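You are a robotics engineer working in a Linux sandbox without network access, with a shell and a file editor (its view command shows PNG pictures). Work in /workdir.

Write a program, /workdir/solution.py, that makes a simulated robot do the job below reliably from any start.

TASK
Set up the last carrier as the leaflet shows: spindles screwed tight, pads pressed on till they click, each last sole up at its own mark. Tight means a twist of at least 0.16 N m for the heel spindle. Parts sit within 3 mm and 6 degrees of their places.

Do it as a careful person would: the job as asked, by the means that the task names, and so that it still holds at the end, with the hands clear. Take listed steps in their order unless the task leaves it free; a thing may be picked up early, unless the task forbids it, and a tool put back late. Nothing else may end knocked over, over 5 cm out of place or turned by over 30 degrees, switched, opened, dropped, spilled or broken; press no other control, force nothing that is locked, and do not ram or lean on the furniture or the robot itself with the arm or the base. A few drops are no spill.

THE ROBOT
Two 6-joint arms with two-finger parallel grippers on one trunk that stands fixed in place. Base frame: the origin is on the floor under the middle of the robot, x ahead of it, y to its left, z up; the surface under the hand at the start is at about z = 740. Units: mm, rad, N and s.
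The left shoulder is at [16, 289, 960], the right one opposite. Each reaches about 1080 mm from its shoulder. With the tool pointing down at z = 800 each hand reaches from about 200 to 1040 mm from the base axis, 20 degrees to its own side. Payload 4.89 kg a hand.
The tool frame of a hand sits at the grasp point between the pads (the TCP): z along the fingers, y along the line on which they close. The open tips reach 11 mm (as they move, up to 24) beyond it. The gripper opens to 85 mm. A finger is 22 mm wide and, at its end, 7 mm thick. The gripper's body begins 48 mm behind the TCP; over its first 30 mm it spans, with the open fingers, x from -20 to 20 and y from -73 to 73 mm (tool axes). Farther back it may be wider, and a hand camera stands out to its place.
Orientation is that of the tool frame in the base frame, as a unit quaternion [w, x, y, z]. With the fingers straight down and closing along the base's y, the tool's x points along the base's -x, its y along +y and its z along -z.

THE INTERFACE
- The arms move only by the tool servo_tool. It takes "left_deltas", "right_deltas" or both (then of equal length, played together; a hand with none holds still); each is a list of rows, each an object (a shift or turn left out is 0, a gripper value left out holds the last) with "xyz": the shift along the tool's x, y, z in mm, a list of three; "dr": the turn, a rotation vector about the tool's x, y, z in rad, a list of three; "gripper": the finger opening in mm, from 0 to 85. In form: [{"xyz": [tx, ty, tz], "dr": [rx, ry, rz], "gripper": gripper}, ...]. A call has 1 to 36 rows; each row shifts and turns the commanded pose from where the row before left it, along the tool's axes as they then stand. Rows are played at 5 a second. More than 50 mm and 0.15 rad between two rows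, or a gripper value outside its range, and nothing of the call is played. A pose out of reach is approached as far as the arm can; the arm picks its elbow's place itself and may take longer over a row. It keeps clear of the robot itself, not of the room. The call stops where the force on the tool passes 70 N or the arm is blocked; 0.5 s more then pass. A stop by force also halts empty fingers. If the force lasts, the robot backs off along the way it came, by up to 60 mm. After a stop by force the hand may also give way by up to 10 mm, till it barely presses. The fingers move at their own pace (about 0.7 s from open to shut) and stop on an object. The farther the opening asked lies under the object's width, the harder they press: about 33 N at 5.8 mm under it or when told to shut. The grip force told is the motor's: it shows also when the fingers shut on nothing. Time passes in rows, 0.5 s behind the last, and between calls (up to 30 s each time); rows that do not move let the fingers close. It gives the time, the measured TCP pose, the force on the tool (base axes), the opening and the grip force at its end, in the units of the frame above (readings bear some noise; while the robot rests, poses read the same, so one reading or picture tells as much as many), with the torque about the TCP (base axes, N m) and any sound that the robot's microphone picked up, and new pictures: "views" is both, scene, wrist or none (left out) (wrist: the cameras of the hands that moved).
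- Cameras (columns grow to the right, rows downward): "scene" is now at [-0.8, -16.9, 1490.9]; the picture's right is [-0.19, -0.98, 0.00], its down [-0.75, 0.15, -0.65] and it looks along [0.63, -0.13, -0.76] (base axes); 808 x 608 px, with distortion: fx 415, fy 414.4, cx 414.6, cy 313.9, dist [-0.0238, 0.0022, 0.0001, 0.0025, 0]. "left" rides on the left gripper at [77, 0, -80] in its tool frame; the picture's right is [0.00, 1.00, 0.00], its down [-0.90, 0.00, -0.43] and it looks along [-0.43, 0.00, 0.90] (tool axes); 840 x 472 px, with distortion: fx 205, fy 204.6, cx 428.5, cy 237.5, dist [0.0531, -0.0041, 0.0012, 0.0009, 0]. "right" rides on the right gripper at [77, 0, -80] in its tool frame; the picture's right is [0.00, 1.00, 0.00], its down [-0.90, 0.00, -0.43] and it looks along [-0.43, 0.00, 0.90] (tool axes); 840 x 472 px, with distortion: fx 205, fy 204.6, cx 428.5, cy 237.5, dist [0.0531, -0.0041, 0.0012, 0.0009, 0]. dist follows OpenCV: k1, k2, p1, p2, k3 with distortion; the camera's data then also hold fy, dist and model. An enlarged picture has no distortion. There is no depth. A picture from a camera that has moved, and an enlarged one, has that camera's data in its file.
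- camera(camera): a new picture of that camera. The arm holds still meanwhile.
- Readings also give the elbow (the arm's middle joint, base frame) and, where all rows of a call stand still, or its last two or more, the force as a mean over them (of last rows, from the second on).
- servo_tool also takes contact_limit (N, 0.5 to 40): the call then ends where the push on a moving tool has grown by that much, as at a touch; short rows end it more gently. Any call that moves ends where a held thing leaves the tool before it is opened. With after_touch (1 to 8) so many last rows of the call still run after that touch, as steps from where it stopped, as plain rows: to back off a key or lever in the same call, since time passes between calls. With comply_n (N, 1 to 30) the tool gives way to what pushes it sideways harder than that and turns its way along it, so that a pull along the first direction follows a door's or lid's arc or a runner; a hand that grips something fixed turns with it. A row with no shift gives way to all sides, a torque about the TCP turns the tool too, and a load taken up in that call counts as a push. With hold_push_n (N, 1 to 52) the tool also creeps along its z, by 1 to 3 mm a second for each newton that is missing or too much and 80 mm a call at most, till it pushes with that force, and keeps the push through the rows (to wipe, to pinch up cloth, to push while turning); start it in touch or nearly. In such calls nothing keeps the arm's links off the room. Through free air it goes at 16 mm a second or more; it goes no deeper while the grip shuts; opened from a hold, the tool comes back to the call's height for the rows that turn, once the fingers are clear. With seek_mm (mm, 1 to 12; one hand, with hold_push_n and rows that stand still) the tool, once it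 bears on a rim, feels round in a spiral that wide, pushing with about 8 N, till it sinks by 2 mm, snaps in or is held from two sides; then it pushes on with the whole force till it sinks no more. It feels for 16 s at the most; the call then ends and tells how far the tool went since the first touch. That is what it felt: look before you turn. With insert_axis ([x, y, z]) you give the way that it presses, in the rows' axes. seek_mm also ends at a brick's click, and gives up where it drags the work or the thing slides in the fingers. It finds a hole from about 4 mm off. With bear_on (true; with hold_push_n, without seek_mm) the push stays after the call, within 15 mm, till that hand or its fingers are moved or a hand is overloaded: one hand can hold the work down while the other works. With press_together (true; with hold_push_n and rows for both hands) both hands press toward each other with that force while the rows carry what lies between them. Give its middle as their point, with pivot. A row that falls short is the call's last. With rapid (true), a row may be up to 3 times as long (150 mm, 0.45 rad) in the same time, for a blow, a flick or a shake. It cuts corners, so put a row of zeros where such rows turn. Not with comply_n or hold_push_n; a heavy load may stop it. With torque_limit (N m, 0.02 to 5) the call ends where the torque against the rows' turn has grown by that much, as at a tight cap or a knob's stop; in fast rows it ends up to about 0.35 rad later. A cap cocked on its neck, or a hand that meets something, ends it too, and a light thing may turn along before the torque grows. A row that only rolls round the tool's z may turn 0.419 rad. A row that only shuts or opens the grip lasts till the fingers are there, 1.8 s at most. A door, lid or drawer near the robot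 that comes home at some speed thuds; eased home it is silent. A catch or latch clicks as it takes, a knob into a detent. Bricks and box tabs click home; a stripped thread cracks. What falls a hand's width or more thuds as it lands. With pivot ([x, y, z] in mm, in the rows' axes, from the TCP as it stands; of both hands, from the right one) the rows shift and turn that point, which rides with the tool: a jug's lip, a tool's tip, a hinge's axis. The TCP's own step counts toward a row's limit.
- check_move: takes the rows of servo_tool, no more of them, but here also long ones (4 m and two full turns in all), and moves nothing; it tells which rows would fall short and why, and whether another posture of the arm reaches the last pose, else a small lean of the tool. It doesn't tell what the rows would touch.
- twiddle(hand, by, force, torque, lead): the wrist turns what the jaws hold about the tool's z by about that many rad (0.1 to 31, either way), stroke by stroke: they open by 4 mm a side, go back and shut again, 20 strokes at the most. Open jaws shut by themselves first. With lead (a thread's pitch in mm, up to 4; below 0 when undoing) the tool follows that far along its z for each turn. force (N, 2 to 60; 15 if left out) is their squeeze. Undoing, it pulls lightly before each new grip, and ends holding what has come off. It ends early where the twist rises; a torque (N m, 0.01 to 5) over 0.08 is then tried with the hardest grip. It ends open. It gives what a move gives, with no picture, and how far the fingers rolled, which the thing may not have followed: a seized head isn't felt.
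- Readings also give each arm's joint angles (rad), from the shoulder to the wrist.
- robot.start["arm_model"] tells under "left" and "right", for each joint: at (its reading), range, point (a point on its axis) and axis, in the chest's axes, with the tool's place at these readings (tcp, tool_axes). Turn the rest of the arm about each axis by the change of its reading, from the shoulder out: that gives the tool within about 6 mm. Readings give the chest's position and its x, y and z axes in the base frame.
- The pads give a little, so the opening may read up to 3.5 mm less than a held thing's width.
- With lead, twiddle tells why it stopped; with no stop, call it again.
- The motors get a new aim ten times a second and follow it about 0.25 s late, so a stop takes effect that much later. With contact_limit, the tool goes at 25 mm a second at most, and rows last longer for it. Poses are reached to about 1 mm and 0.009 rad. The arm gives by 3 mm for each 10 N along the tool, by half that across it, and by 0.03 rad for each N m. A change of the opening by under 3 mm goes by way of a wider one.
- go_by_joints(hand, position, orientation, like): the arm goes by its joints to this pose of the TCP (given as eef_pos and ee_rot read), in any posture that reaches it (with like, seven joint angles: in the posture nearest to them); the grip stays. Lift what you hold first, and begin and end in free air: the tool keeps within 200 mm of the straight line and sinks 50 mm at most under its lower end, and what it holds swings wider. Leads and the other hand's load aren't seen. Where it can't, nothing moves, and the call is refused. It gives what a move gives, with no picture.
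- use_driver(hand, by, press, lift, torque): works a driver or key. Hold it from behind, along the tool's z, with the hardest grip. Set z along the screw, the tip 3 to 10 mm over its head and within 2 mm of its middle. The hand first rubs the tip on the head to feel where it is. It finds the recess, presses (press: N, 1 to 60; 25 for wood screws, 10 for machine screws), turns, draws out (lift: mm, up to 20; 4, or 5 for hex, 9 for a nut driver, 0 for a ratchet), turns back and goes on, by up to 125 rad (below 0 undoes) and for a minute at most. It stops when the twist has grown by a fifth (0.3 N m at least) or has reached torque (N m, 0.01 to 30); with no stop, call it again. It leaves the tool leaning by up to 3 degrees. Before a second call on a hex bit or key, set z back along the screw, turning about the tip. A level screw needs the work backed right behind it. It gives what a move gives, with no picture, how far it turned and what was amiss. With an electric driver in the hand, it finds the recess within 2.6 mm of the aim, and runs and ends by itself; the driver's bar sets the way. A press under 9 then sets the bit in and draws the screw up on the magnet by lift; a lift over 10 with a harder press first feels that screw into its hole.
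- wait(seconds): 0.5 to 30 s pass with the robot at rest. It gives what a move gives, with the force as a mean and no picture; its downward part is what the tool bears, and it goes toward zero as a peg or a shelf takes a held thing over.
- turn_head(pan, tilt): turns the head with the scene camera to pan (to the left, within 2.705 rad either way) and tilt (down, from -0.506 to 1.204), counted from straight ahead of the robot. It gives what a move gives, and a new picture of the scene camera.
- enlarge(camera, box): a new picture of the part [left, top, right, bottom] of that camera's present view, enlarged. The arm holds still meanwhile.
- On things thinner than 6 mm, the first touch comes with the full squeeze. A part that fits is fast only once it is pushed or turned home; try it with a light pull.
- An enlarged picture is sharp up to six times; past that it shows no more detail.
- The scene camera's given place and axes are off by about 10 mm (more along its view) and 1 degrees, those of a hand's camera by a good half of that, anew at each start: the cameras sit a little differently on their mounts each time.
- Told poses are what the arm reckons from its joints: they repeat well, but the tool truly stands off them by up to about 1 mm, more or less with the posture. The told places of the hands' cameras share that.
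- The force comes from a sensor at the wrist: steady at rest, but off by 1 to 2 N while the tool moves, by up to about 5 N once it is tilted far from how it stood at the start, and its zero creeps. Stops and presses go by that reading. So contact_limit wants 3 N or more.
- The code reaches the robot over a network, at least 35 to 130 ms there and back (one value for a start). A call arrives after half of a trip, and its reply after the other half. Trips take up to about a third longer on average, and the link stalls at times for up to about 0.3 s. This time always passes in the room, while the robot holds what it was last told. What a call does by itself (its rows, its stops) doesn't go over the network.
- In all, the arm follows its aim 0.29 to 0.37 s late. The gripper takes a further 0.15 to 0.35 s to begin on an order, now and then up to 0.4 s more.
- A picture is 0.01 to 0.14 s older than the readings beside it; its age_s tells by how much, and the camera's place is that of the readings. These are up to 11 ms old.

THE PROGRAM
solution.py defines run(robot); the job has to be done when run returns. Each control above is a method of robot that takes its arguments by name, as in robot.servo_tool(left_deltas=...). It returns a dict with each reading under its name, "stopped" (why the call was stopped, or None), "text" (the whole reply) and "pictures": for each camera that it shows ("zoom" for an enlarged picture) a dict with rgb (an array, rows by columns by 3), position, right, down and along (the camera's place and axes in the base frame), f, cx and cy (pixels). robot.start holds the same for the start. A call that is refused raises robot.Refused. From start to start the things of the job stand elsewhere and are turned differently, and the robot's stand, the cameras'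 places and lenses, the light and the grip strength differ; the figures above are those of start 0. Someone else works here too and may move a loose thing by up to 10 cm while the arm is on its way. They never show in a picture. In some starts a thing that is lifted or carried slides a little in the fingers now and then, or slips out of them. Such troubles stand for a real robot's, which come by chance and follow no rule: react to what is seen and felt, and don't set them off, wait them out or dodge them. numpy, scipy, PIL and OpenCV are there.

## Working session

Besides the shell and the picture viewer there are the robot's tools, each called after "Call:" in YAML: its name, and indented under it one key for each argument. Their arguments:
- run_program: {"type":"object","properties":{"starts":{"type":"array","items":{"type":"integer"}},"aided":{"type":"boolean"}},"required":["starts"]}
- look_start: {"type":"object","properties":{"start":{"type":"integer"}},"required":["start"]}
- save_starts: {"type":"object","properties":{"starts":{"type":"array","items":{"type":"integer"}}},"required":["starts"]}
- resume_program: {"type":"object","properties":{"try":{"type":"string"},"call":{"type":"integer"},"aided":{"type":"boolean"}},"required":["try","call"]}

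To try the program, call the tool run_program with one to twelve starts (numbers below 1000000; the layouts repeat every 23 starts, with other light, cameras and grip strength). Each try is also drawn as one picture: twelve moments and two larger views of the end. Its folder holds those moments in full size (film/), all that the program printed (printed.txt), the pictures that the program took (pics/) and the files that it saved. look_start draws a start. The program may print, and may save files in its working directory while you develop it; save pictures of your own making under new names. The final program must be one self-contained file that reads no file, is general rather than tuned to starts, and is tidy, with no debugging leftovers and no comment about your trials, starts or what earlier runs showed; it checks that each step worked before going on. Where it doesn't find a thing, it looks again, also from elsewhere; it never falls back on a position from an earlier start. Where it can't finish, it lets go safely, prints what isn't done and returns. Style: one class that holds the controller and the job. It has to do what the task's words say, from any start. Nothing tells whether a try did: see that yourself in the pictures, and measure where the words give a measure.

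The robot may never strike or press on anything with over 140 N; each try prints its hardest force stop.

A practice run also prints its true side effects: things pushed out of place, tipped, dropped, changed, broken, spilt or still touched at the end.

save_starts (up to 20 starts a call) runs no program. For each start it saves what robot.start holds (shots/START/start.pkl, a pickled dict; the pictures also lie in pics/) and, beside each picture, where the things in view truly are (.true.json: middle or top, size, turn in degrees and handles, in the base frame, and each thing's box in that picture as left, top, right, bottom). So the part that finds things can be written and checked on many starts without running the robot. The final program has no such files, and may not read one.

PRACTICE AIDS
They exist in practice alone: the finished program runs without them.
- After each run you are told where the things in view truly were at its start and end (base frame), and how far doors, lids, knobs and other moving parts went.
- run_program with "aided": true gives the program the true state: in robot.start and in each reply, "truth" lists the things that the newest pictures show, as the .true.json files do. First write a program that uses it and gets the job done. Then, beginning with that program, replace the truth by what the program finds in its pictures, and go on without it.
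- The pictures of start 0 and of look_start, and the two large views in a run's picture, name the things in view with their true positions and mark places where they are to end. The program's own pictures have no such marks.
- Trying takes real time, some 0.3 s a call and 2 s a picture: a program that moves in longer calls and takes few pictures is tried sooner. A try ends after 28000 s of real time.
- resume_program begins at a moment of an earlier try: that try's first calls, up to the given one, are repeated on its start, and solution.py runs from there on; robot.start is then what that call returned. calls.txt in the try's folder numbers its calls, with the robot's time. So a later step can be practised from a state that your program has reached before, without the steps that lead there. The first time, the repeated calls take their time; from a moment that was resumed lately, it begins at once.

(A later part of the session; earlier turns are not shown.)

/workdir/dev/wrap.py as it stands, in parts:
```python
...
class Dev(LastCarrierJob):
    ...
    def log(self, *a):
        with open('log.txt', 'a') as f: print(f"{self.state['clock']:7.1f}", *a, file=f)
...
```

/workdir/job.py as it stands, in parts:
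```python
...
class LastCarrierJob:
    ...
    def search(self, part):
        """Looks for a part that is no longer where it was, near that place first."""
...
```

```bash
cd /workdir && cat src/p4_survey.py; cat dev/d5.py dev/res.py dev/d9.py
```

```text
    # ---------------------------------------------------------------- finding the parts

    def view_from_above(self, point, distance, span, turn=0., aside=0.):
        """Takes a free hand's camera over the point, or so far aside; turn is that of the picture's long side."""
        points, boxes = self.obstacles(), hand_boxes(85)
        screens = points[points[:, 2] > point[2] + 15]
        for sight in np.outer([distance, distance + 80, distance + 160], [0, -0.33, 0.94]):
            options = []
            for hand, lean, yaw, side in itertools.product(HANDS, LEANS[::2] + LEANS[3::4], AROUND[::2], {aside, -aside}):
                T = downward([0, 0, 0], yaw, lean)
                T = shifted(T, point + side * level(turn) - apply(T @ self.mount[hand], sight))
                if self.load[hand] is None and self.headroom(T, boxes) > 120:
                    cost = abs(lean) + 0.4 * abs(np.cos(yaw - turn)) + 0.15 * self.parked(hand) + self.strain(hand, T)
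                    off_line = np.cross(screens - point, unit((T @ self.mount[hand])[:3, 3] - point))
                    hidden = aside and (np.linalg.norm(off_line, axis=1) < 15).any()
                    options.append((cost + 0.7 * hidden, hand, T))
            for cost, hand, T in sorted(options, key=lambda option: option[0]):
                if cost < np.inf and min(self.clearance([T], boxes, points), self.arm_room(hand, [T], points)) > 20:
                    self.park(OTHER[hand])
                    self.travel(hand, T, grip=85)
                    return self.look(hand, point, span)
        raise RuntimeError('no camera gets over that place')

    def bench_views(self):
        """Views that cover the bench, then further ones from other places."""
        for spots, turn in ((((-345, -10), (-330, -130), (-110, -140), (110, -140), (330, -130), (345, -10)), 0),
                            (((-380, 20), (-300, -150), (0, -60), (300, -150), (380, 20)), 0.8),
                            (((-420, -80), (-170, 40), (0, -180), (170, 40), (420, -80)), -0.8),
                            (((-380, 150), (-120, 120), (120, 120), (380, 150)), 0)):
            yield [self.view_from_above(np.array([x, y, 0.]), 390, 660, turn) for x, y in spots]

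    def grounded(self, part, view):
        """The part's pose, moved along the line of sight till it rests on the plate, the mat or the table."""
        middle = apply(part.pose, part.middle)
        ray = middle - view.pose[:3, 3]
        floor = self.floor(middle) if outside(middle, *MAT_EDGES) > 12 else max(self.floor(middle), MAT)
        height = middle[2] - skin(part, part.pose)[:, 2].min()
        if part.kind == 'last' and abs(part.pose[2, 2] - np.cos(LYING_ROLL)) < 0.06:
            height = LYING_HEIGHT
        return shifted(part.pose, ray / ray[2] * (floor + height - middle[2]))

    def settle(self, part, views, reach=4.):
        """Fits a part that rests on the bench, starting from its present pose."""
        if part.kind == 'last':
            return self.settle_last(part, views, 4 * reach)
        if fallen(part):
            return self.settle_fallen(part, views, reach)
        if part.kind != 'pad':
            return self.fit(part, views, [5, 5, 0.05, 0.001, 0.001, 0.1 if part.kind == 'tag' else 0.001], reach)
        before = np.cross(UP, part.pose[:3, 2]) * np.sign(part.pose[2, 2])
        leans = [before] * int(np.linalg.norm(before) > 0.2) + [np.zeros(3)]
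        part.pose = pose(p=apply(part.pose, part.middle) - part.middle)
        spot, best = apply(self.grounded(part, views[-1]), part.middle), None
        for lean in leans + [0.5 * level(angle) for angle in AROUND[::4]]:
            leaning = lean.any()
            part.pose = pose(rot(lean), spot - 3 * leaning * UP) @ pose(p=-part.middle)
            slack = [5, 5, 0.3, 0.15, 0.15, 0.001] if leaning else [5, 5, 0.05, 0.001, 0.001, 0.001]
            quality = self.fit(part, views, slack, reach) - 0.06 * (leaning and lean is not before)
            if best is None or quality > best[0]:
                best = quality, part.pose
            if best[0] > 0.9:
                break
        part.pose = best[1]
        if self.shows_hole(part, views[-1]):
            part.pose = part.pose @ pose(rot(np.pi * EX), 2 * part.middle)
            self.fit(part, views, [2, 2, 0.05, 0.001, 0.001, 0.001], 2)
        return best[0]

    def settle_fallen(self, part, views, reach):
        """Fits a part that lies on its side; a post, whose ends are much alike, either way round."""
        slack = [5, 5, *([5, 0.1, 0.1] if len(views) > 1 else [0.05, 0.001, 0.001]), 0.15]
        part.pose = self.grounded(part, views[-1])
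        quality = self.fit(part, views, slack, reach)
        if part.kind == 'post' and quality > 0.35:
            twin = moved(part, turned(part.pose, np.pi * UP, apply(part.pose, part.profile[1][1] / 2 * UP)))
            cost, part.pose = cheapest([(-quality, part.pose), (-self.fit(twin, views, slack, reach), twin.pose)])
            return -cost
        return quality

    def settle_last(self, last, views, reach):
        """Fits a last on the bench; one that has been handled may have come to rest at any slant."""
        last.pose = self.grounded(last, views[-1])
        quality = self.fit(last, views, [15, 15, 0.3, 0.01, 0.01, 0.2], reach)
        if last.source is None or quality > 0.85:
            return quality
        twin = moved(last, last.pose)
        for share in (1, 0.6, 0.3):
            better = self.fit(twin, views, [15, 15, 6, 0.2, 0.2, 0.2], share * reach)
        if better > quality + 0.08:
            last.pose, quality = twin.pose, better
        return quality

    @staticmethod
    def shows_hole(pad, view):
        """Whether the upper face of the pad has the hole in it that belongs underneath."""
        rings = lathe([(2.5, pad.profile[-1][1]), (9, pad.profile[-1][1])])
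        inner, outer = sample(view.rgb[..., 0], project(view, apply(pad.pose, rings[[0, -1]])))
        return np.percentile(inner, 40) < 0.7 * np.percentile(outer, 30)

    def explained(self, part, view):
        """Whether something known covers the middle of this part in the view."""
        middle = apply(part.pose, part.middle)
        near = 7.5 * view.f / np.linalg.norm(middle - view.pose[:3, 3])
        known = self.resting(part) + ([] if part.colour else [new_part('slot', self.plate @ pose(p=SLOT))])
        return any(np.linalg.norm(project(view, apply(other.pose, other.edges.at)) - project(view, middle),
                                  axis=1).min() < near for other in known)

    def rests(self, part, anyhow):
        """The ways in which a part stands at the start and, with anyhow, those in which it may have fallen."""
        if part.kind == 'last':
            yield [rolled(part, (0, 0), yaw, side * LYING_ROLL) for yaw in AROUND for side in (1, -1)]
            for roll in (0, np.pi, 0.85, -0.85, 2.4, -2.4) if anyhow else ():
                yield [rolled(part, (0, 0), yaw, roll) for yaw in AROUND]
            return
        turns = AROUND[:12] - np.pi / 2 if part.kind == 'tag' else [0.]
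        yield [pose(rot(yaw * UP), part.stored * UP) for yaw in turns]
        if anyhow:
            turns = AROUND / 2 if part.kind == 'post' else AROUND
            yield [pose(rot(yaw * UP) @ rot(np.pi / 2 * EX), (MAT + part.width / 2) * UP) for yaw in turns]

    def sightings(self, model, view, anyhow):
        """Likely (quality, part, view) of parts like the model that the view shows and that are not yet known."""
        for rests in self.rests(model, anyhow):
            tried = []
            for T in self.scan(model, view, rests, 8. if model.kind == 'last' else 2.):
                part, middle = moved(model, T), apply(T, model.middle)
                if middle[1] > LEAFLET.foot and abs(middle[0]) < LEAFLET.half_width + 20:
                    continue
                most = 4 if anyhow and model.kind == 'last' else 12
                if len(tried) < most and all(np.linalg.norm(middle - other) > part.middle[2] + 8 for other in tried):
                    tried.append(middle)
                    if not self.explained(part, view):
                        yield self.settle(part, [view]), part, view

    def borne_out(self, part, view):
        """Whether a close view from another side agrees with the view that the part was sighted in."""
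        middle, size = apply(part.pose, part.middle), np.ptp(part.rings, axis=(0, 1)).max()
        self.visited.append(middle)
        along = part.pose[:3, 2] if fallen(part) else middle - view.pose[:3, 3]
        close = self.view_from_above(middle, 210 + size / 2, 2.2 * size + 80, heading(along) + np.pi / 2, 110)
        starts = itertools.product((0, -12, 12, -24, 24), (0, -5, 5), (0, -0.12, 0.12)) if fallen(part) else [(0, 0, 0)]
        twins = [moved(part, turned(shifted(part.pose, ahead * along + aside * np.cross(UP, along)), turn * UP, middle))
                 for ahead, aside, turn in starts]
        cost, part.pose = cheapest((-self.settle(twin, [view, close]), twin.pose) for twin in twins)
        middle = apply(part.pose, part.middle)
        return (self.fit(part, [close], RIGID, 2) > 0.55 and middle[2] > self.floor(middle) + 0.1 * part.width
                and (self.has_colour(part, close) if part.colour else -cost > 0.6 + 0.12 * fallen(part)))

    def discover(self, views, anyhow=False):
        """Finds lost parts in the views, the clearest first; tells whether none is left."""
        for kind, colour in (('last', 'yellow'), ('last', 'blue'), ('pad', 'red'), ('tag', 'orange'),
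                             ('spindle', 'yellow'), ('post', None)):
            lost = [part for part in self.parts if part.lost and (part.kind, part.colour) == (kind, colour)]
            seen = [sighting for view in views if lost for sighting in self.sightings(lost[0], view, anyhow)]
            most = len(self.visited) + len(lost) + 3
            for quality, part, view in sorted(seen, key=lambda sighting: -sighting[0]):
                if not lost or quality < 0.45 or not self.has_colour(part, view) or self.explained(part, view):
                    continue
                middle = apply(part.pose, part.middle)
                sure = quality > (0.7 if colour else 0.85) and not fallen(part) and self.floor(middle) < 0
                visits = sum(np.linalg.norm(middle - spot) < 10 for spot in self.visited)
                if sure or visits < 2 and len(self.visited) < most and self.borne_out(part, view):
                    vars(lost.pop(0)).update(pose=part.pose, lost=False)
        return not any(part.lost for part in self.parts)

    def read_feet(self, views):
        """Reads which last is for which foot and which mark names which; tells whether all was legible."""
        lasts = [part for part in self.parts if part.kind == 'last']
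        flank = grid((-60, 0), (-15, 48), 0.5)[..., [0, 2, 1]]
        letters = [self.ink(views, apply(last.pose, flank + 18 * np.sign(last.pose[2, 1]) * EY)) for last in lasts]
        marks = []
        for x in COLUMNS:
            label = grid((x - 22, MARK_ROW - 11), (x + 22, MARK_ROW + 11), 2)
            colours = np.concatenate([sample(view.rgb, project(view, label)) for view in views])
            marks.append(Record(colour=max(LAST_SCALE, key=lambda colour: tint(colours, colour).sum()), column=x,
                                ink=self.ink(views, grid((x + 1, MARK_ROW - 12), (x + 23, MARK_ROW + 12), 0.5))))
        if None in letters + [mark.ink for mark in marks]:
            return False
        for last, letter in zip(lasts, letters):
            last.ink = letter
        for colour, things in itertools.product(LAST_SCALE, (lasts, marks)):
            pair = sorted((thing for thing in things if thing.colour == colour), key=lambda thing: thing.ink)
            if len(pair) != 2:
                return False
            pair[0].foot, pair[1].foot = 'LR'
        for last in lasts:
            vars(last).update(vars(new_part('last', last.pose, last.colour, last.foot)))
            self.settle(last, views, 1.5)
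            last.column = next(mark.column for mark in marks if (mark.colour, mark.foot) == (last.colour, last.foot))
        return True

    def survey(self, views):
        """Finds all parts, and notes the racks that they stand in."""
        for fresh in self.bench_views():
            views = views + fresh
            if self.discover(fresh) and self.read_feet(views):
                break
        else:
            raise RuntimeError('not all parts and marks were made out')
        for kind in ('spindle', 'post'):
            feet = [part.pose[:3, 3] * [1, 1, 0] for part in self.parts if part.kind == kind]
            a, b = max(itertools.combinations(feet, 2), key=lambda ends: np.linalg.norm(ends[1] - ends[0]))
            rack = block(np.linalg.norm(b - a) / 2 + 20, 18, MAT, RACK_TOP)
            self.fixtures.append(apply(pose(rot(heading(b - a) * UP), (a + b) / 2), rack))
        self.fixtures += [apply(part.pose, block(28, 12, MAT - HOLDER_TOP, 0))
                          for part in self.parts if part.kind == 'tag']

    def review(self, view):
        """Takes those loose parts for lost that the view should show and does not."""
        for part in self.resting():
            twin_lost = any(other.lost and (other.kind, other.colour) == ('last', part.colour) for other in self.parts)
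            if (not part.placed and not twin_lost and self.in_sight(view, skin(part, part.pose)).mean() > 0.9
                    and not self.explained(part, view) and self.settle(moved(part, part.pose), [view]) < 0.35):
                part.lost = True

    def search(self, part):
        """Looks for a part that is no longer where it was, near that place first."""
        part.lost, part.placed, self.visited = True, False, []
        spot = np.r_[np.clip(part.pose[:2, 3], BENCH[0] + 100, BENCH[1] - 100), 0]
        near = ([self.view_from_above(spot, 330, 600, turn, 90)] for turn in (0, 1.2))
        for views in itertools.chain(near, self.bench_views()):
            self.review(views[0])
            if self.discover(views, anyhow=True):
                return
        if part.lost:
            raise RuntimeError(f'a {part.kind} was not found again')

    def follow_plate(self):
        """Looks whether the plate still lies where it did, and shifts all that is on it if not."""
        view = self.view_from_above(self.plate[:3, 3], 420, 760)
        plate, slack = new_part('plate', self.plate), [8, 8, 0.01, 0.001, 0.001, 0.05]
        quality = self.fit(plate, [view], slack, 8)
        if quality < 0.5:
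            turns = [self.plate @ pose(rot(turn * UP)) for turn in np.linspace(-0.4, 0.4, 17)]
            others = [moved(plate, T) for T in self.scan(plate, view, turns, 6.)[:6]]
            better, other = cheapest((-self.fit(other, [view], slack, 10), other) for other in others)[:2]
            plate = other if -better > max(0.65, quality + 0.25) else moved(plate, self.plate)
        shift, self.plate_checked = plate.pose @ inv(self.plate), True
        if np.linalg.norm(apply(plate.pose, HOLES) - apply(self.plate, HOLES), axis=1).max() > 3:
            self.plate = plate.pose
            for part in self.parts:
                if part.placed:
                    part.pose, part.seat, part.grip = shift @ part.pose, shift @ part.seat, shift @ part.grip
class Full(Dev):
    done = 0
    def call(self, control, **kw):
        if Dev.count > 1700: raise KeyboardInterrupt
        return super().call(control, **kw)
    def prepare(self):
        super().prepare(); self.save('0')
    def attempt(self, bring, finish):
        def guard(f):
            def g(*a):
                try: return f(*a)
                except Exception as e:
                    print(f'[step {self.done + 1} call {Dev.count}: {str(e)[:110]}]'); self.log('TROUBLE', traceback.format_exc()); raise
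            return g
        self.take_stock = guard(partial(Dev.take_stock, self))
        try: super().attempt(guard(bring), guard(finish))
        finally: del self.take_stock
        self.done += 1; self.save(str(self.done))
    def search(self, part):
        self.log('SEARCH', part.kind, part.pose[:3, 3]); super().search(part); self.log('FOUND', part.pose[:3, 3], part.pose[:3, 2])
    def save(self, name):
        d = {k: v for k, v in vars(self).items() if k not in ('robot', 'state', 'mishaps', 'troubles', 'take_stock', 'last_view')}
        pickle.dump((Dev.count, d), open(f'state_{name}.pkl', 'wb')); self.log('SAVED', name, 'at call', Dev.count)
    def withdraw(self):
        try:
            if not any(self.load.values()):
                for x in (-104, 104): self.view_from_above(np.array([x, 0, 60.]), 300, 420)
        except Exception as e: print('final views', e)
        super().withdraw()
def run(robot):
    j = Full(robot); t = time.time()
    try: j.work()
    except KeyboardInterrupt: print('budget')
    print('clock', round(j.state['clock']), 'wall', round(time.time() - t))
def resumed(cls, robot, run, name):
    j = object.__new__(cls); j.robot = robot; j.state = dict(robot.start); j.troubles = []
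    j.mishaps = (RuntimeError, ValueError, robot.Refused)
    j.restore(f'/workdir/runs/{run}/state_{name}.pkl'); j.done = int(name); j.call('wait', seconds=0.5)
    return j
class Exp(Full):
    def plug_in(self, hand, T):
        part = self.load[hand]; self.log('AXIS', T[:3, 1], T[:3, 3])
        for bias in ((2.2, 0, 0), (0, 2.2, 0), (-2, -1.5, 0), (0, 0, 0)):
            self.log('BIAS', bias); super().plug_in(hand, shifted(T, bias)); self.log('IN', self.tcp(hand)[:3, 3])
            if any(bias): self.rise(hand, 18, step=4)
    def work(self):
        try:
            for step in self.steps()[4:5]: self.attempt(*step[1:])
        except Exception: print(traceback.format_exc()[-900:])
    def take_stock(self, part): raise KeyError
def run(robot):
    j = resumed(Exp, robot, '031_start14', '4'); t = time.time(); j.take_stock = None
    try: j.confirm(j.set_post(-156.))
    except Exception: print(traceback.format_exc()[-900:])
    print('clock', round(j.state['clock']), 'wall', round(time.time() - t))
```

```bash
cd /workdir && cat > dev/eng.py <<'E'
import re,glob,sys
rows=[]
for f in sorted(glob.glob('runs/03[15]_*/log.txt')+glob.glob('runs/02[6-9]_*/log.txt')+glob.glob('runs/030_*/log.txt')):
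    L=[l for l in open(f) if re.match(r'\s*[\d.]+ \d+ ',l)]
    for i,l in enumerate(L):
        if 'engage/feel' in l and i+4<len(L):
            def P(l):
                m=re.search(r'\[([^\]]*)\] F \[([^\]]*)\]',l)
                if not m: return None
                return [float(x) for x in m.group(1).split()],[float(x) for x in m.group(2).split()]
            try:
                a,b,c,d,e=P(L[i-1]),P(l),P(L[i+1]),P(L[i+3]),P(L[i+4])
                rows.append((d[1][2]-a[1][2],f.split('/')[1],l.split()[1],a[1][2],b[0][2],c[0][2],c[1],d[0][2],d[1][2],L[i+4].split()[2],e[0][2],e[1][2]))
            except Exception as ex: pass
rows.sort()
for r in rows: print('%.1f'%r[0],*r[1:])
E
python3 dev/eng.py | awk 'NR<=4 || $1>-6.5' | head -70; python3 dev/eng.py | wc -l
```

```text
-15.9 027_start28 306 -1.1 44.36 41.46 [0.8, -0.8, -8.5] 41.06 -17.0 set_spindle/engage/force 41.06 -17.7
-14.8 035_start38 205 1.0 44.54 40.94 [-2.4, 3.7, -3.3] 40.94 -13.8 g/set_spindle/engage 40.94 -8.2
-14.4 035_start21 269 -2.1 41.55 37.85 [0.2, 0.9, -6.7] 37.85 -16.5 g/set_spindle/engage 37.85 -10.7
-13.8 035_start22 308 -1.3 39.39 39.29 [0.7, 2.5, -2.7] 38.89 -15.1 set_spindle/engage/force 38.89 -15.6
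-6.3 031_start12 205 -2.3 39.32 38.32 [-2.0, 3.3, -2.9] 38.22 -8.6 set_spindle/engage/force 38.22 -8.8
-6.3 031_start17 161 -1.3 38.7 37.5 [1.6, 2.7, 2.9] 37.6 -7.6 g/set_spindle/engage 37.6 -4.4
-6.2 027_start24 201 -2.1 39.37 37.87 [1.5, -0.2, 2.6] 37.87 -8.3 g/set_spindle/engage 37.87 -3.6
-6.1 027_start33 225 -1.9 38.59 37.59 [-0.8, 4.5, -2.6] 37.39 -8.0 set_spindle/engage/force 37.39 -7.9
-6.1 031_start12 75 -1.9 39.32 38.12 [-0.4, 0.1, 2.7] 38.12 -8.0 g/set_spindle/engage 38.12 -3.8
-5.9 035_start22 94 -1.7 39.79 38.39 [0.1, -0.4, 2.9] 38.39 -7.6 g/set_spindle/engage 38.39 -3.4
-5.8 031_start14 75 -1.6 38.45 37.15 [-1.4, 2.3, 2.6] 37.15 -7.4 g/set_spindle/engage 37.15 -2.3
-5.8 035_start22 242 -1.6 38.79 37.79 [1.8, 3.6, -2.1] 37.69 -7.4 set_spindle/engage/force 37.69 -7.2
-5.8 027_start26 249 -1.8 39.14 37.74 [3.2, 2.2, -1.0] 37.64 -7.6 set_spindle/engage/force 37.64 -7.8
-5.8 027_start49 239 -2.3 38.79 37.49 [2.4, -1.0, -1.6] 37.39 -8.1 set_spindle/engage/force 37.39 -8.0
-5.3 027_start49 327 -1.6 37.69 34.09 [2.4, -5.5, -0.9] 34.09 -6.9 g/set_spindle/engage 34.09 -3.0
-4.5 027_start26 183 -2.2 42.44 39.54 [3.5, 4.0, -1.3] 39.54 -6.7 g/set_spindle/engage 39.54 -3.1
-4.5 035_start18 281 -1.4 39.61 38.31 [1.5, -2.2, 3.8] 38.41 -5.9 g/set_spindle/engage 38.31 -1.9
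-4.1 035_start18 75 -1.8 39.21 38.21 [2.3, 1.8, 1.5] 38.21 -5.9 g/set_spindle/engage 38.21 -1.8
-4.0 031_start17 310 -1.0 39.2 37.9 [1.4, 3.2, 2.3] 37.9 -5.0 g/set_spindle/engage 37.9 -1.0
-3.9 027_start28 78 -1.1 39.16 37.76 [-1.3, -3.1, -0.2] 37.76 -5.0 g/set_spindle/engage 37.76 -1.8
-3.9 035_start51 145 -1.2 39.48 37.98 [-1.2, -2.5, 2.3] 37.98 -5.1 g/set_spindle/engage 37.98 -1.2
-3.6 031_start17 236 -1.0 39.6 38.8 [2.5, -0.4, 3.2] 38.8 -4.6 g/set_spindle/engage 38.8 -0.5
-3.3 027_start33 147 -1.9 39.39 38.29 [-3.4, 2.4, 1.8] 38.29 -5.2 set_spindle/engage/move 38.39 -15.4
-3.2 035_start47 219 -1.8 39.28 37.98 [2.7, -1.0, 2.7] 37.98 -5.0 set_spindle/engage/move 37.98 -15.4
-2.7 027_start28 228 -2.0 43.56 42.06 [-3.4, 1.6, 2.7] 42.06 -4.7 set_spindle/engage/move 42.16 -15.5
-2.7 035_start51 75 -1.2 39.08 37.58 [-2.8, 4.6, 2.6] 37.58 -3.9 g/set_spindle/engage 37.58 -0.5
-2.7 027_start26 175 -2.1 39.84 38.44 [1.9, 2.1, 2.4] 38.44 -4.8 set_spindle/engage/move 38.54 -14.4
-2.2 027_start26 81 -2.1 39.94 38.64 [2.3, 1.5, 2.4] 38.64 -4.3 set_spindle/engage/move 38.64 -13.7
-1.8 027_start49 78 -1.3 39.09 37.89 [3.0, -4.5, 2.9] 37.89 -3.1 set_spindle/engage/move 39.39 -18.2
-0.8 035_start22 78 -1.4 42.49 42.39 [1.8, 0.3, 4.3] 43.49 -2.2 set_spindle/engage/move 48.29 -1.9
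-0.4 027_start26 89 -2.0 43.64 43.44 [1.6, -0.3, 3.2] 44.04 -2.4 set_spindle/engage/move 49.54 -2.6
-0.1 027_start49 86 -2.0 42.19 42.19 [0.6, -0.4, 5.2] 42.99 -2.1 set_spindle/engage/move 48.39 -2.2
-0.1 035_start22 86 -1.8 42.79 42.49 [1.8, 1.3, 4.0] 43.39 -1.9 set_spindle/engage/move 48.69 -1.8
4.1 035_start47 227 -19.4 40.48 40.48 [1.2, 5.5, -7.2] 80.68 -15.3 take_stock/free_hands/fingers 80.58 -0.6
19.3 027_start28 236 -20.9 46.86 46.76 [1.8, 0.6, 5.4] 47.76 -1.6 set_spindle/engage/move 52.86 -2.0
94
```

```bash
cd /workdir && cat runs/035_start37/printed.txt; ./lg 035_start37 625 720 '!travel/move|^ *fit settle' | cut -c1-200
```

```text
[step 14 call 632: the last does not stay put in the fingers]
[step 14 call 693: the last does not stay put in the fingers]
[step 14 call 723: the last does not go on its spindle]
[step 14 call 801: the last does not go on its spindle]
[step 17 call 1071: the last does not go on its spindle]
[step 17 call 1113: the last does not go on its spindle]
[step 17 call 1124: the last is not seen in the hand]
[step 17 call 1223: the last does not go on its spindle]
[step 17 call 1265: the last does not go on its spindle]
The carrier is set up.
clock 2512 wall 3677
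629 look left check_last/measure_last
630 look right check_last/measure_last
 sight measure_last last 0.54 in tool [-26.86 0.81 30.99] moved [0.32 0.02 -0.05] [0 0.01 0]
 sight measure_last last 0.57 in tool [-27.26 0.81 30.87] moved [-0.09 0.01 -0.17] [0 0 0]
 sight glimpse last 0.32 in tool [-28.58 -0.48 30.83] moved [-1.32 -1.28 -0.04] [0 0 0]
TROUBLE Traceback (most recent call last):
633 free_hands/fingers l 2 [357.0 -24.5 240.9] F [-1.1 0 -4.9] w 63.6 20.9
640 look left set_last/line_up
 sight glimpse last 0.18 in tool [-26.92 -0.35 29.28] moved [0.34 -1.15 -1.59] [0 0 0]
645 look left check_last/measure_last
646 look right check_last/measure_last
 sight measure_last last 0.55 in tool [-26.98 0.82 31.39] moved [0.29 0.01 0.52] [0 0 0]
 sight measure_last last 0.58 in tool [-27.33 0.82 31.29] moved [-0.07 0.01 0.42] [0 0 0]
 sight glimpse last 0.33 in tool [-28.78 -0.32 31.43] moved [-1.45 -1.13 0.13] [0 0 0]
655 look left set_last/line_up
 sight glimpse last 0.22 in tool [-25.81 -0.57 31.99] moved [1.52 -1.39 0.7] [0 0 0]
660 look left check_last/measure_last
661 look right check_last/measure_last
 sight measure_last last 0.56 in tool [-26.89 0.83 31.68] moved [0.45 0.01 0.38] [0 0 0]
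 sight measure_last last 0.57 in tool [-27.19 0.82 31.59] moved [0.15 0 0.29] [0 0 0]
 sight glimpse last 0.34 in tool [-28.57 -0.42 31.77] moved [-1.38 -1.24 0.18] [0 0 0]
670 look left set_last/line_up
 sight glimpse last 0.25 in tool [-25.89 0.04 34.03] moved [1.31 -0.78 2.45] [0 0 0]
675 look left check_last/measure_last
676 look right check_last/measure_last
 sight measure_last last 0.55 in tool [-26.69 0.84 31.15] moved [0.5 0.02 -0.44] [0 0.01 0]
 sight measure_last last 0.55 in tool [-26.68 0.84 31.13] moved [0.52 0.02 -0.46] [0 0.01 0]
 sight glimpse last 0.34 in tool [-28.18 -0.5 31.99] moved [-1.5 -1.33 0.86] [0 0 0]
685 look left set_last/line_up
 sight glimpse last 0.21 in tool [-27.22 -0.72 34.26] moved [-0.54 -1.56 3.13] [0 0 0]
690 look left check_last/measure_last
691 look right check_last/measure_last
 sight measure_last last 0.55 in tool [-28.95 0.86 34.21] moved [-2.26 0.03 3.08] [0 0.03 0]
 sight measure_last last 0.57 in tool [-28.97 0.86 34.04] moved [-2.28 0.03 2.91] [0 0.02 0]
 sight glimpse last 0.37 in tool [-30 -0.16 34.93] moved [-1.03 -1.02 0.89] [0 0 0]
TROUBLE Traceback (most recent call last):
694 free_hands/fingers l 2 [355.8 -24.4 242.0] F [-0.4 -0.5 -5.3] w 62.9 20.9
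701 look left set_last/line_up
 sight glimpse last 0.23 in tool [-28.52 -0.34 34.96] moved [0.45 -1.2 0.92] [0 0 0]
702 line_up/move l 3 [156.0 -16.0 189.2] F [0.1 -0.7 -5.5] w 62.9 20.8
703 line_up/feel l 7 {6} [158.3 -16.9 155.9] F [0 -0.4 -5.5] w 62.9 20.7
704 thread_on/move l 3 [156.3 -15.1 153.3] F [-0.2 -1 -5.8] w 62.9 20.7
705 thread_on/force l 3 [156.4 -15.1 153.3] F [-0.3 -0.9 -5.6] w 62.9 21.2
706 thread_on/feel l 18 {3.5} [156.9 -14.0 146.9] F [0 -0.6 -5.4] w 62.9 21.5 TOUCH10 
707 thread_on/force l 3 [156.9 -14.0 147.2] F [0.1 -0.6 -5.3] w 62.9 21.4
708 thread_on/move l 3 [156.9 -14.0 147.1] F [0 -0.6 -5.3] w 62.9 20.8
709 thread_on/feel l 12 {3.8} [156.5 -14.3 145.9] F [0.1 -0.6 -5.3] w 62.9 21.2 TOUCH4 
710 thread_on/force l 3 [156.4 -14.1 146.0] F [0 -0.5 -5.4] w 62.9 20.9
711 thread_on/move l 3 [156.4 -14.1 146.0] F [-0.1 -0.5 -5.3] w 62.9 20.6
712 thread_on/feel l 10 {4.0} [156.3 -13.4 145.2] F [-0.2 -0.9 -5.6] w 62.9 20.7 TOUCH4 
713 thread_on/force l 3 [156.8 -13.9 145.1] F [-0.3 -0.2 -4.8] w 62.9 20.9
714 thread_on/move l 3 [156.1 -13.0 145.3] F [-0.2 -0.7 -5.6] w 62.9 20.8
715 thread_on/feel l 10 {4.2} [156.1 -12.6 144.7] F [-0.3 -0.2 -5.7] w 62.9 20.8 TOUCH5 
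716 thread_on/force l 3 [156.1 -12.6 145.0] F [-0.2 -0.2 -5.9] w 62.9 20.7
717 thread_on/move l 3 [156.1 -12.3 144.7] F [-0.5 -0.4 -5.2] w 62.9 20.8
718 thread_on/feel l 9 {4.5} [156.1 -12.2 144.4] F [0.1 -0.3 -5.7] w 62.9 20.6 TOUCH4 
719 thread_on/force l 3 [155.7 -12.2 144.6] F [0.2 -0.5 -5.5] w 62.9 20.4
720 thread_on/move l 3 [156.3 -12.8 144.5] F [-0.2 -0.1 -4.5] w 62.9 21.1
```

```bash
cd /workdir && ./lg 035_start37 520 632 'sight|look|take|fingers|TROUBLE|SAVED' | cut -c1-160; echo ...; ./lg 035_start37 721 870 '!travel/move|^ *fit settle|/force|thread_on/move' | cut -c1-160
```

```text
521 look left approach/view_of
525 take/fingers l 2 [-1.3 -183.1 35.3] F [0.2 -0.6 -0.4] w 4.1 17.9
526 rise/move l 7 [-2.0 -183.2 72.6] F [0.5 -1.3 0.1] w 4.1 17.8
529 look left drop_in/line_up
538 let_go/fingers l 2 [0.2 -98.9 49.6] F [0.2 -0.6 0.2] w 22.0 0.1
542 look left check_tag/view_from_above
SAVED 13 at call 542
545 look left inspect/view_of
550 look right approach/view_of
554 take/fingers r 2 [295.9 25.8 31.0] F [0.1 1.1 3.2] w 58.4 20.6
555 rise/move r 9 [295.4 25.2 78.8] F [0 0.5 -4.8] w 58.4 21.1
560 look right pass_last/measure_last
561 look left pass_last/measure_last
 sight measure_last last 0.85 in tool [20.53 16.12 13.14] moved [0.5 1.35 2.83] [0.07 0.02 0.02]
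 sight glimpse last 0.79 in tool [20.68 16.1 13.98] moved [0.15 -0.02 0.85] [0 0 0]
564 pass_last/fingers l 2 [355.9 -25.3 237.9] F [-1 0.3 0.5] w 64.8 20.9
565 pass_last/fingers r 2 [316.4 -52.5 235.7] F [-1.8 -5.2 0.2] w 70.0 0.2
567 pass_last/fingers r 2 [327.4 -141.6 235.9] F [-1.9 -4.8 1.7] w 84.8 0.0
568 look left pass_last/measure_last
569 look right pass_last/measure_last
 sight measure_last last 0.84 in tool [-24.65 0.76 28.78] moved [0.43 -0.22 0.34] [0.02 -0.01 0]
 sight glimpse last 0.66 in tool [-25.92 0.75 27.78] moved [-1.27 -0.01 -1.01] [0 0 0]
579 look left set_last/line_up
 sight glimpse last 0.30 in tool [-24.95 1.72 26.79] moved [-0.3 0.96 -1.99] [0 0 0]
584 look left check_last/measure_last
585 look right check_last/measure_last
 sight measure_last last 0.55 in tool [-27.25 0.77 31.14] moved [-2.61 0.01 2.36] [0 0 0]
 sight measure_last last 0.56 in tool [-27.36 0.77 31.08] moved [-2.71 0.01 2.3] [0 0 0]
 sight glimpse last 0.34 in tool [-28.48 -0.11 30.66] moved [-1.12 -0.88 -0.42] [0 0 0]
594 look left set_last/line_up
 sight glimpse last 0.22 in tool [-25.19 -0.44 31.95] moved [2.17 -1.21 0.87] [0 0 0]
599 look left check_last/measure_last
600 look right check_last/measure_last
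 sight measure_last last 0.55 in tool [-27.08 0.78 30.46] moved [0.27 0.01 -0.62] [0 0 0]
 sight measure_last last 0.55 in tool [-27.13 0.78 30.47] moved [0.23 0.01 -0.62] [0 0 0]
 sight glimpse last 0.32 in tool [-28.92 -0.58 30.72] moved [-1.79 -1.36 0.25] [0 0 0]
609 look left set_last/line_up
 sight glimpse last 0.21 in tool [-26.16 -0.4 28.48] moved [0.97 -1.18 -1.99] [0 0 0]
614 look left check_last/measure_last
615 look right check_last/measure_last
 sight measure_last last 0.53 in tool [-26.76 0.8 31.13] moved [0.38 0.02 0.66] [0 0.01 0]
 sight measure_last last 0.55 in tool [-27.17 0.8 31.04] moved [-0.04 0.01 0.57] [0 0 0]
 sight glimpse last 0.33 in tool [-28.81 -0.51 31.37] moved [-1.64 -1.31 0.33] [0 0 0]
624 look left set_last/line_up
 sight glimpse last 0.27 in tool [-25.35 -1.1 31.1] moved [1.82 -1.89 0.07] [0 0 0]
629 look left check_last/measure_last
630 look right check_last/measure_last
 sight measure_last last 0.54 in tool [-26.86 0.81 30.99] moved [0.32 0.02 -0.05] [0 0.01 0]
 sight measure_last last 0.57 in tool [-27.26 0.81 30.87] moved [-0.09 0.01 -0.17] [0 0 0]
 sight glimpse last 0.32 in tool [-28.58 -0.48 30.83] moved [-1.32 -1.28 -0.04] [0 0 0]
TROUBLE Traceback (most recent call last):
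...
721 thread_on/feel l 9 {4.8} [156.4 -12.5 143.6] F [0 -0.6 -6] w 62.9 21.1 TOUCH5 
TROUBLE Traceback (most recent call last):
724 free_hands/fingers l 2 [156.3 -12.4 143.9] F [-0.1 -0.5 -6.1] w 62.9 21.3
725 take_stock/free_hands l 16 {15} [156.8 -12.9 223.1] F [-0.5 -0.5 -6.2] w 62.9 20.7
732 lay_down/feel l 20 {5} [308.0 43.2 83.0] F [0.6 -1.8 -5.3] w 62.9 20.6
733 lay_down/feel l 16 {5} [307.9 43.9 46.9] F [1.4 -1.8 -5.7] w 62.9 20.7 TOUCH15 
734 let_go/fingers l 2 [308.0 44.0 46.6] F [1.4 -1.5 -3.2] w 85.3 0.1
735 lay_down/move l 13 [259.5 51.7 89.4] F [1.8 -1.7 -0.4] w 85.3 0.1
736 rise/move l 4 [259.5 51.5 149.0] F [1.5 -2.2 0.1] w 85.3 0.1
739 look left follow_plate/view_from_above
 fit follow_plate plate 0.87 [1.14 -0.96 0] moved [1.14 -0.96 0] [0 0 0]
SEARCH last [330 10 27.04]
742 look left <genexpr>/view_from_above
 fit settle_last last 0.89 [409.87 5.1 19.55] moved [-0.39 -0.18 -0.05] [0 -0.01 0.01]
FOUND [311.92 18.56 19.57] [0.97 0.09 -0.2]
745 look left inspect/view_of
 fit relocate spindle 0.72 [156.64 -52.62 0] moved [0.1 0.19 0] [0 0 0]
750 look right approach/view_of
 fit settle_last last 0.75 [312.42 19.37 19.6] moved [0.49 0.82 -0.01] [-0.01 0.01 -0.01]
 fit settle_last last 0.76 [312.43 19.38 19.67] moved [-0.01 0.01 0.07] [0 0.01 0]
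 fit settle_last last 0.76 [312.42 19.37 19.68] moved [0 -0.01 0.01] [0 0 0]
 fit settle_last last 0.76 [312.42 19.36 19.7] moved [-0.01 -0.02 0.02] [0 0 0]
751 approach/move r 6 [295.9 0.7 77.9] F [-0.7 -1.4 0.1] w 84.8 0.1
752 pick/feel r 10 {7} [295.4 1.4 29.9] F [-0.4 -1 0.3] w 84.8 0.0
753 pick/move r 3 [295.7 0.9 29.8] F [-0.5 -1.1 -0.1] w 84.8 0.1
754 take/fingers r 2 [296.1 0.6 30.6] F [0.2 -2.5 1] w 60.3 20.3
755 rise/move r 9 [296.2 0.4 80.3] F [-0.5 -1.4 -5.8] w 58.8 20.8
760 look right pass_last/measure_last
761 look left pass_last/measure_last
 sight measure_last last 0.61 in tool [-21.26 -15.12 12.55] moved [-1.28 -0.33 2.19] [-0.04 -0.01 -0.03]
 sight measure_last last 0.67 in tool [-21.27 -15.11 12.4] moved [-1.29 -0.32 2.03] [-0.03 -0.01 -0.03]
 sight glimpse last 0.55 in tool [-21.57 -15.27 12.47] moved [-0.3 -0.16 0.07] [0 0 0]
762 pass_last/move l 5 [290.4 -41.7 274.8] F [0.4 -0.7 0] w 76.4 0.1
763 pass_last/feel l 9 {6} [300.3 -32.6 236.2] F [0.4 -1 -0.5] w 76.4 0.1
764 pass_last/fingers l 2 [300.0 -33.3 236.5] F [-1.2 -3.1 0.2] w 65.2 20.9
765 pass_last/fingers r 2 [344.9 -49.4 234.8] F [-0.2 -2.3 0.2] w 70.4 0.0
766 pass_last/move r 8 [412.3 -1.7 263.0] F [-0.4 -2.4 1.6] w 70.4 0.0
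767 pass_last/fingers r 2 [412.2 -1.6 262.9] F [-0.6 -2.2 1.6] w 85.3 0.2
768 look left pass_last/measure_last
769 look right pass_last/measure_last
 sight measure_last last 0.66 in tool [-25.16 2.41 28.91] moved [-0.81 0.03 0.33] [0 0 0.01]
 sight measure_last last 0.69 in tool [-25 2.11 29.04] moved [-0.65 -0.27 0.45] [0 0 0.01]
 sight glimpse last 0.74 in tool [-25.19 1.8 28.32] moved [-0.19 -0.32 -0.72] [0 0 0]
770 rise/move l 3 [300.9 -32.9 256.2] F [0.4 -1.4 -5.8] w 65.2 20.5
779 look left set_last/line_up
 sight glimpse last 0.63 in tool [-24.89 1.04 28.33] moved [0.11 -1.07 -0.71] [0 0 0]
780 line_up/move l 3 [158.3 -10.5 185.2] F [-0.3 -0.9 -5.7] w 65.2 21.1
781 line_up/feel l 7 {6} [158.5 -11.4 152.5] F [-0.3 -1 -5.9] w 65.2 20.7
784 thread_on/feel l 18 {3.5} [159.9 -8.9 143.8] F [0.1 -0.9 -6] w 65.2 20.7 TOUCH11 
787 thread_on/feel l 11 {3.8} [159.9 -9.6 142.8] F [-0.1 -0.9 -5.5] w 65.2 21.2 TOUCH5 
790 thread_on/feel l 11 {4.0} [160.6 -9.4 141.6] F [-0.2 -0.8 -6] w 65.2 20.2 TOUCH5 
793 thread_on/feel l 9 {4.2} [160.5 -9.6 141.2] F [0.3 -0.6 -5.8] w 65.2 20.2 TOUCH4 
796 thread_on/feel l 9 {4.5} [160.8 -9.4 140.1] F [0.1 -0.9 -5.7] w 65.2 20.8 TOUCH5 
799 thread_on/feel l 8 {4.8} [161.4 -9.8 138.9] F [-0.6 -0.6 -5.5] w 65.2 20.4 TOUCH5 
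TROUBLE Traceback (most recent call last):
802 free_hands/fingers l 2 [160.9 -9.9 138.8] F [-0.1 -0.4 -3.8] w 65.2 21.1
803 take_stock/free_hands l 16 {15} [160.6 -10.0 218.0] F [-0.2 -1.1 -5.8] w 65.2 20.7
806 look left set_last/line_up
 sight glimpse last 0.52 in tool [-26.39 1.41 22.52] moved [-1.39 -0.7 -6.52] [0 0 0]
811 look left check_last/measure_last
812 look right check_last/measure_last
 sight measure_last last 0.69 in tool [-21.17 2.1 30.57] moved [3.96 -0.02 1.5] [0 0.15 0]
 sight measure_last last 0.69 in tool [-21.23 2.1 30.65] moved [3.9 -0.02 1.58] [0 0.15 0]
 sight glimpse last 0.77 in tool [-21.21 1.73 30.51] moved [0.02 -0.37 -0.14] [0 0 0]
821 look left set_last/line_up
 sight glimpse last 0.91 in tool [-21.34 1.12 30.45] moved [-0.11 -0.98 -0.2] [0 0 0]
822 line_up/move l 3 [158.2 -10.3 183.0] F [0.2 -0.8 -5.7] w 65.2 20.5
823 line_up/feel l 7 {6} [158.6 -11.9 151.7] F [0.3 -0.3 -5.9] w 65.2 20.5
826 thread_on/feel l 17 {3.5} [156.7 -8.8 139.4] F [-0.3 -1 -5.6] w 65.2 20.7 TOUCH12 
829 thread_on/feel l 9 {3.8} [155.7 -8.6 130.8] F [-1.6 -0.2 -5.3] w 65.2 20.7
830 press/feel l 17 {7} [156.0 -9.5 102.5] F [-0.6 -2.1 -6.3] w 65.2 20.9 TOUCH17 
831 let_go/fingers l 2 [156.7 -8.9 102.8] F [-0.1 -1.3 -2] w 76.9 0.0
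832 rise/move l 6 [156.5 -9.0 193.8] F [0.1 -0.6 -0.8] w 76.9 0.0
833 press_on/move l 4 [155.9 -70.4 193.5] F [-0.2 -1.1 -0.7] w 0.0 16.6
834 press_on/feel l 31 {12} [156.4 -71.5 153.7] F [0.3 -0.7 0.3] w 0.0 16.2 TOUCH25 
835 rise/move l 3 [156.7 -71.7 173.4] F [0.2 -0.9 -0.7] w 0.0 16.8
836 press_on/fingers l 2 [156.7 -71.7 173.4] F [0.1 -0.5 -0.4] w 60.1 0.1
837 rise/move l 3 [156.7 -71.7 173.4] F [0.1 -0.3 -0.5] w 60.1 0.0
838 look left confirm/view_of
 fit seen_at last 0.89 [155.73 18.93 78.65] moved [-0.32 0.54 -0.35] [-0.01 0 0]
SAVED 14 at call 838
841 look left inspect/view_of
 fit relocate spindle 0.78 [-51.56 -52.96 0] moved [-0.5 0.43 0] [0 0 0]
846 look right approach/view_of
 fit settle_last last 0.97 [410.47 6.1 19.33] moved [0.15 0.84 -0.27] [0.01 -0.01 0.01]
847 approach/move r 6 [426.4 26.1 77.3] F [-0.2 0.1 0.9] w 85.3 0.0
848 pick/feel r 10 {7} [426.6 25.3 29.7] F [-0.3 0.1 0.9] w 85.3 0.1
849 pick/move r 3 [426.6 25.4 29.8] F [-0.2 -0.1 0.8] w 85.3 0.1
850 take/fingers r 2 [426.4 25.9 30.8] F [0.1 0.8 2] w 59.6 20.1
851 rise/move r 9 [426.2 25.0 79.9] F [-0.2 -0.5 -4.8] w 58.4 21.3
856 look right pass_last/measure_last
857 look left pass_last/measure_last
 sight measure_last last 0.81 in tool [20.75 16.5 14.23] moved [0.73 1.54 3.5] [0.07 0.03 0.01]
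 sight glimpse last 0.77 in tool [20.63 16.61 14.64] moved [-0.13 0.11 0.41] [0 0 0]
858 pass_last/move l 5 [361.7 -22.9 276.3] F [-0.9 -0.1 0] w 76.0 0.1
859 pass_last/feel l 8 {6} [356.0 -24.0 236.9] F [-0.6 0 0] w 76.0 0.1
860 pass_last/fingers l 2 [356.0 -23.8 236.9] F [-0.8 0.1 0.5] w 63.1 20.8
861 pass_last/fingers r 2 [316.6 -51.6 234.7] F [-1.6 -5.9 -0.1] w 70.0 0.0
862 pass_last/move r 8 [327.1 -141.0 234.8] F [-1.5 -5.6 1.1] w 70.0 0.2
863 pass_last/fingers r 2 [327.1 -140.9 234.7] F [-1.7 -5.4 1.2] w 85.3 0.0
864 look left pass_last/measure_last
865 look right pass_last/measure_last
 sight measure_last last 0.81 in tool [-24.73 0.34 28.64] moved [0.48 -0.19 0.48] [0.02 0 0]
 sight glimpse last 0.68 in tool [-25.22 0.68 27.09] moved [-0.48 0.33 -1.55] [0 0 0]
866 rise/move l 3 [355.4 -23.8 257.0] F [-1.2 -0.8 -4.9] w 63.1 21.0
```

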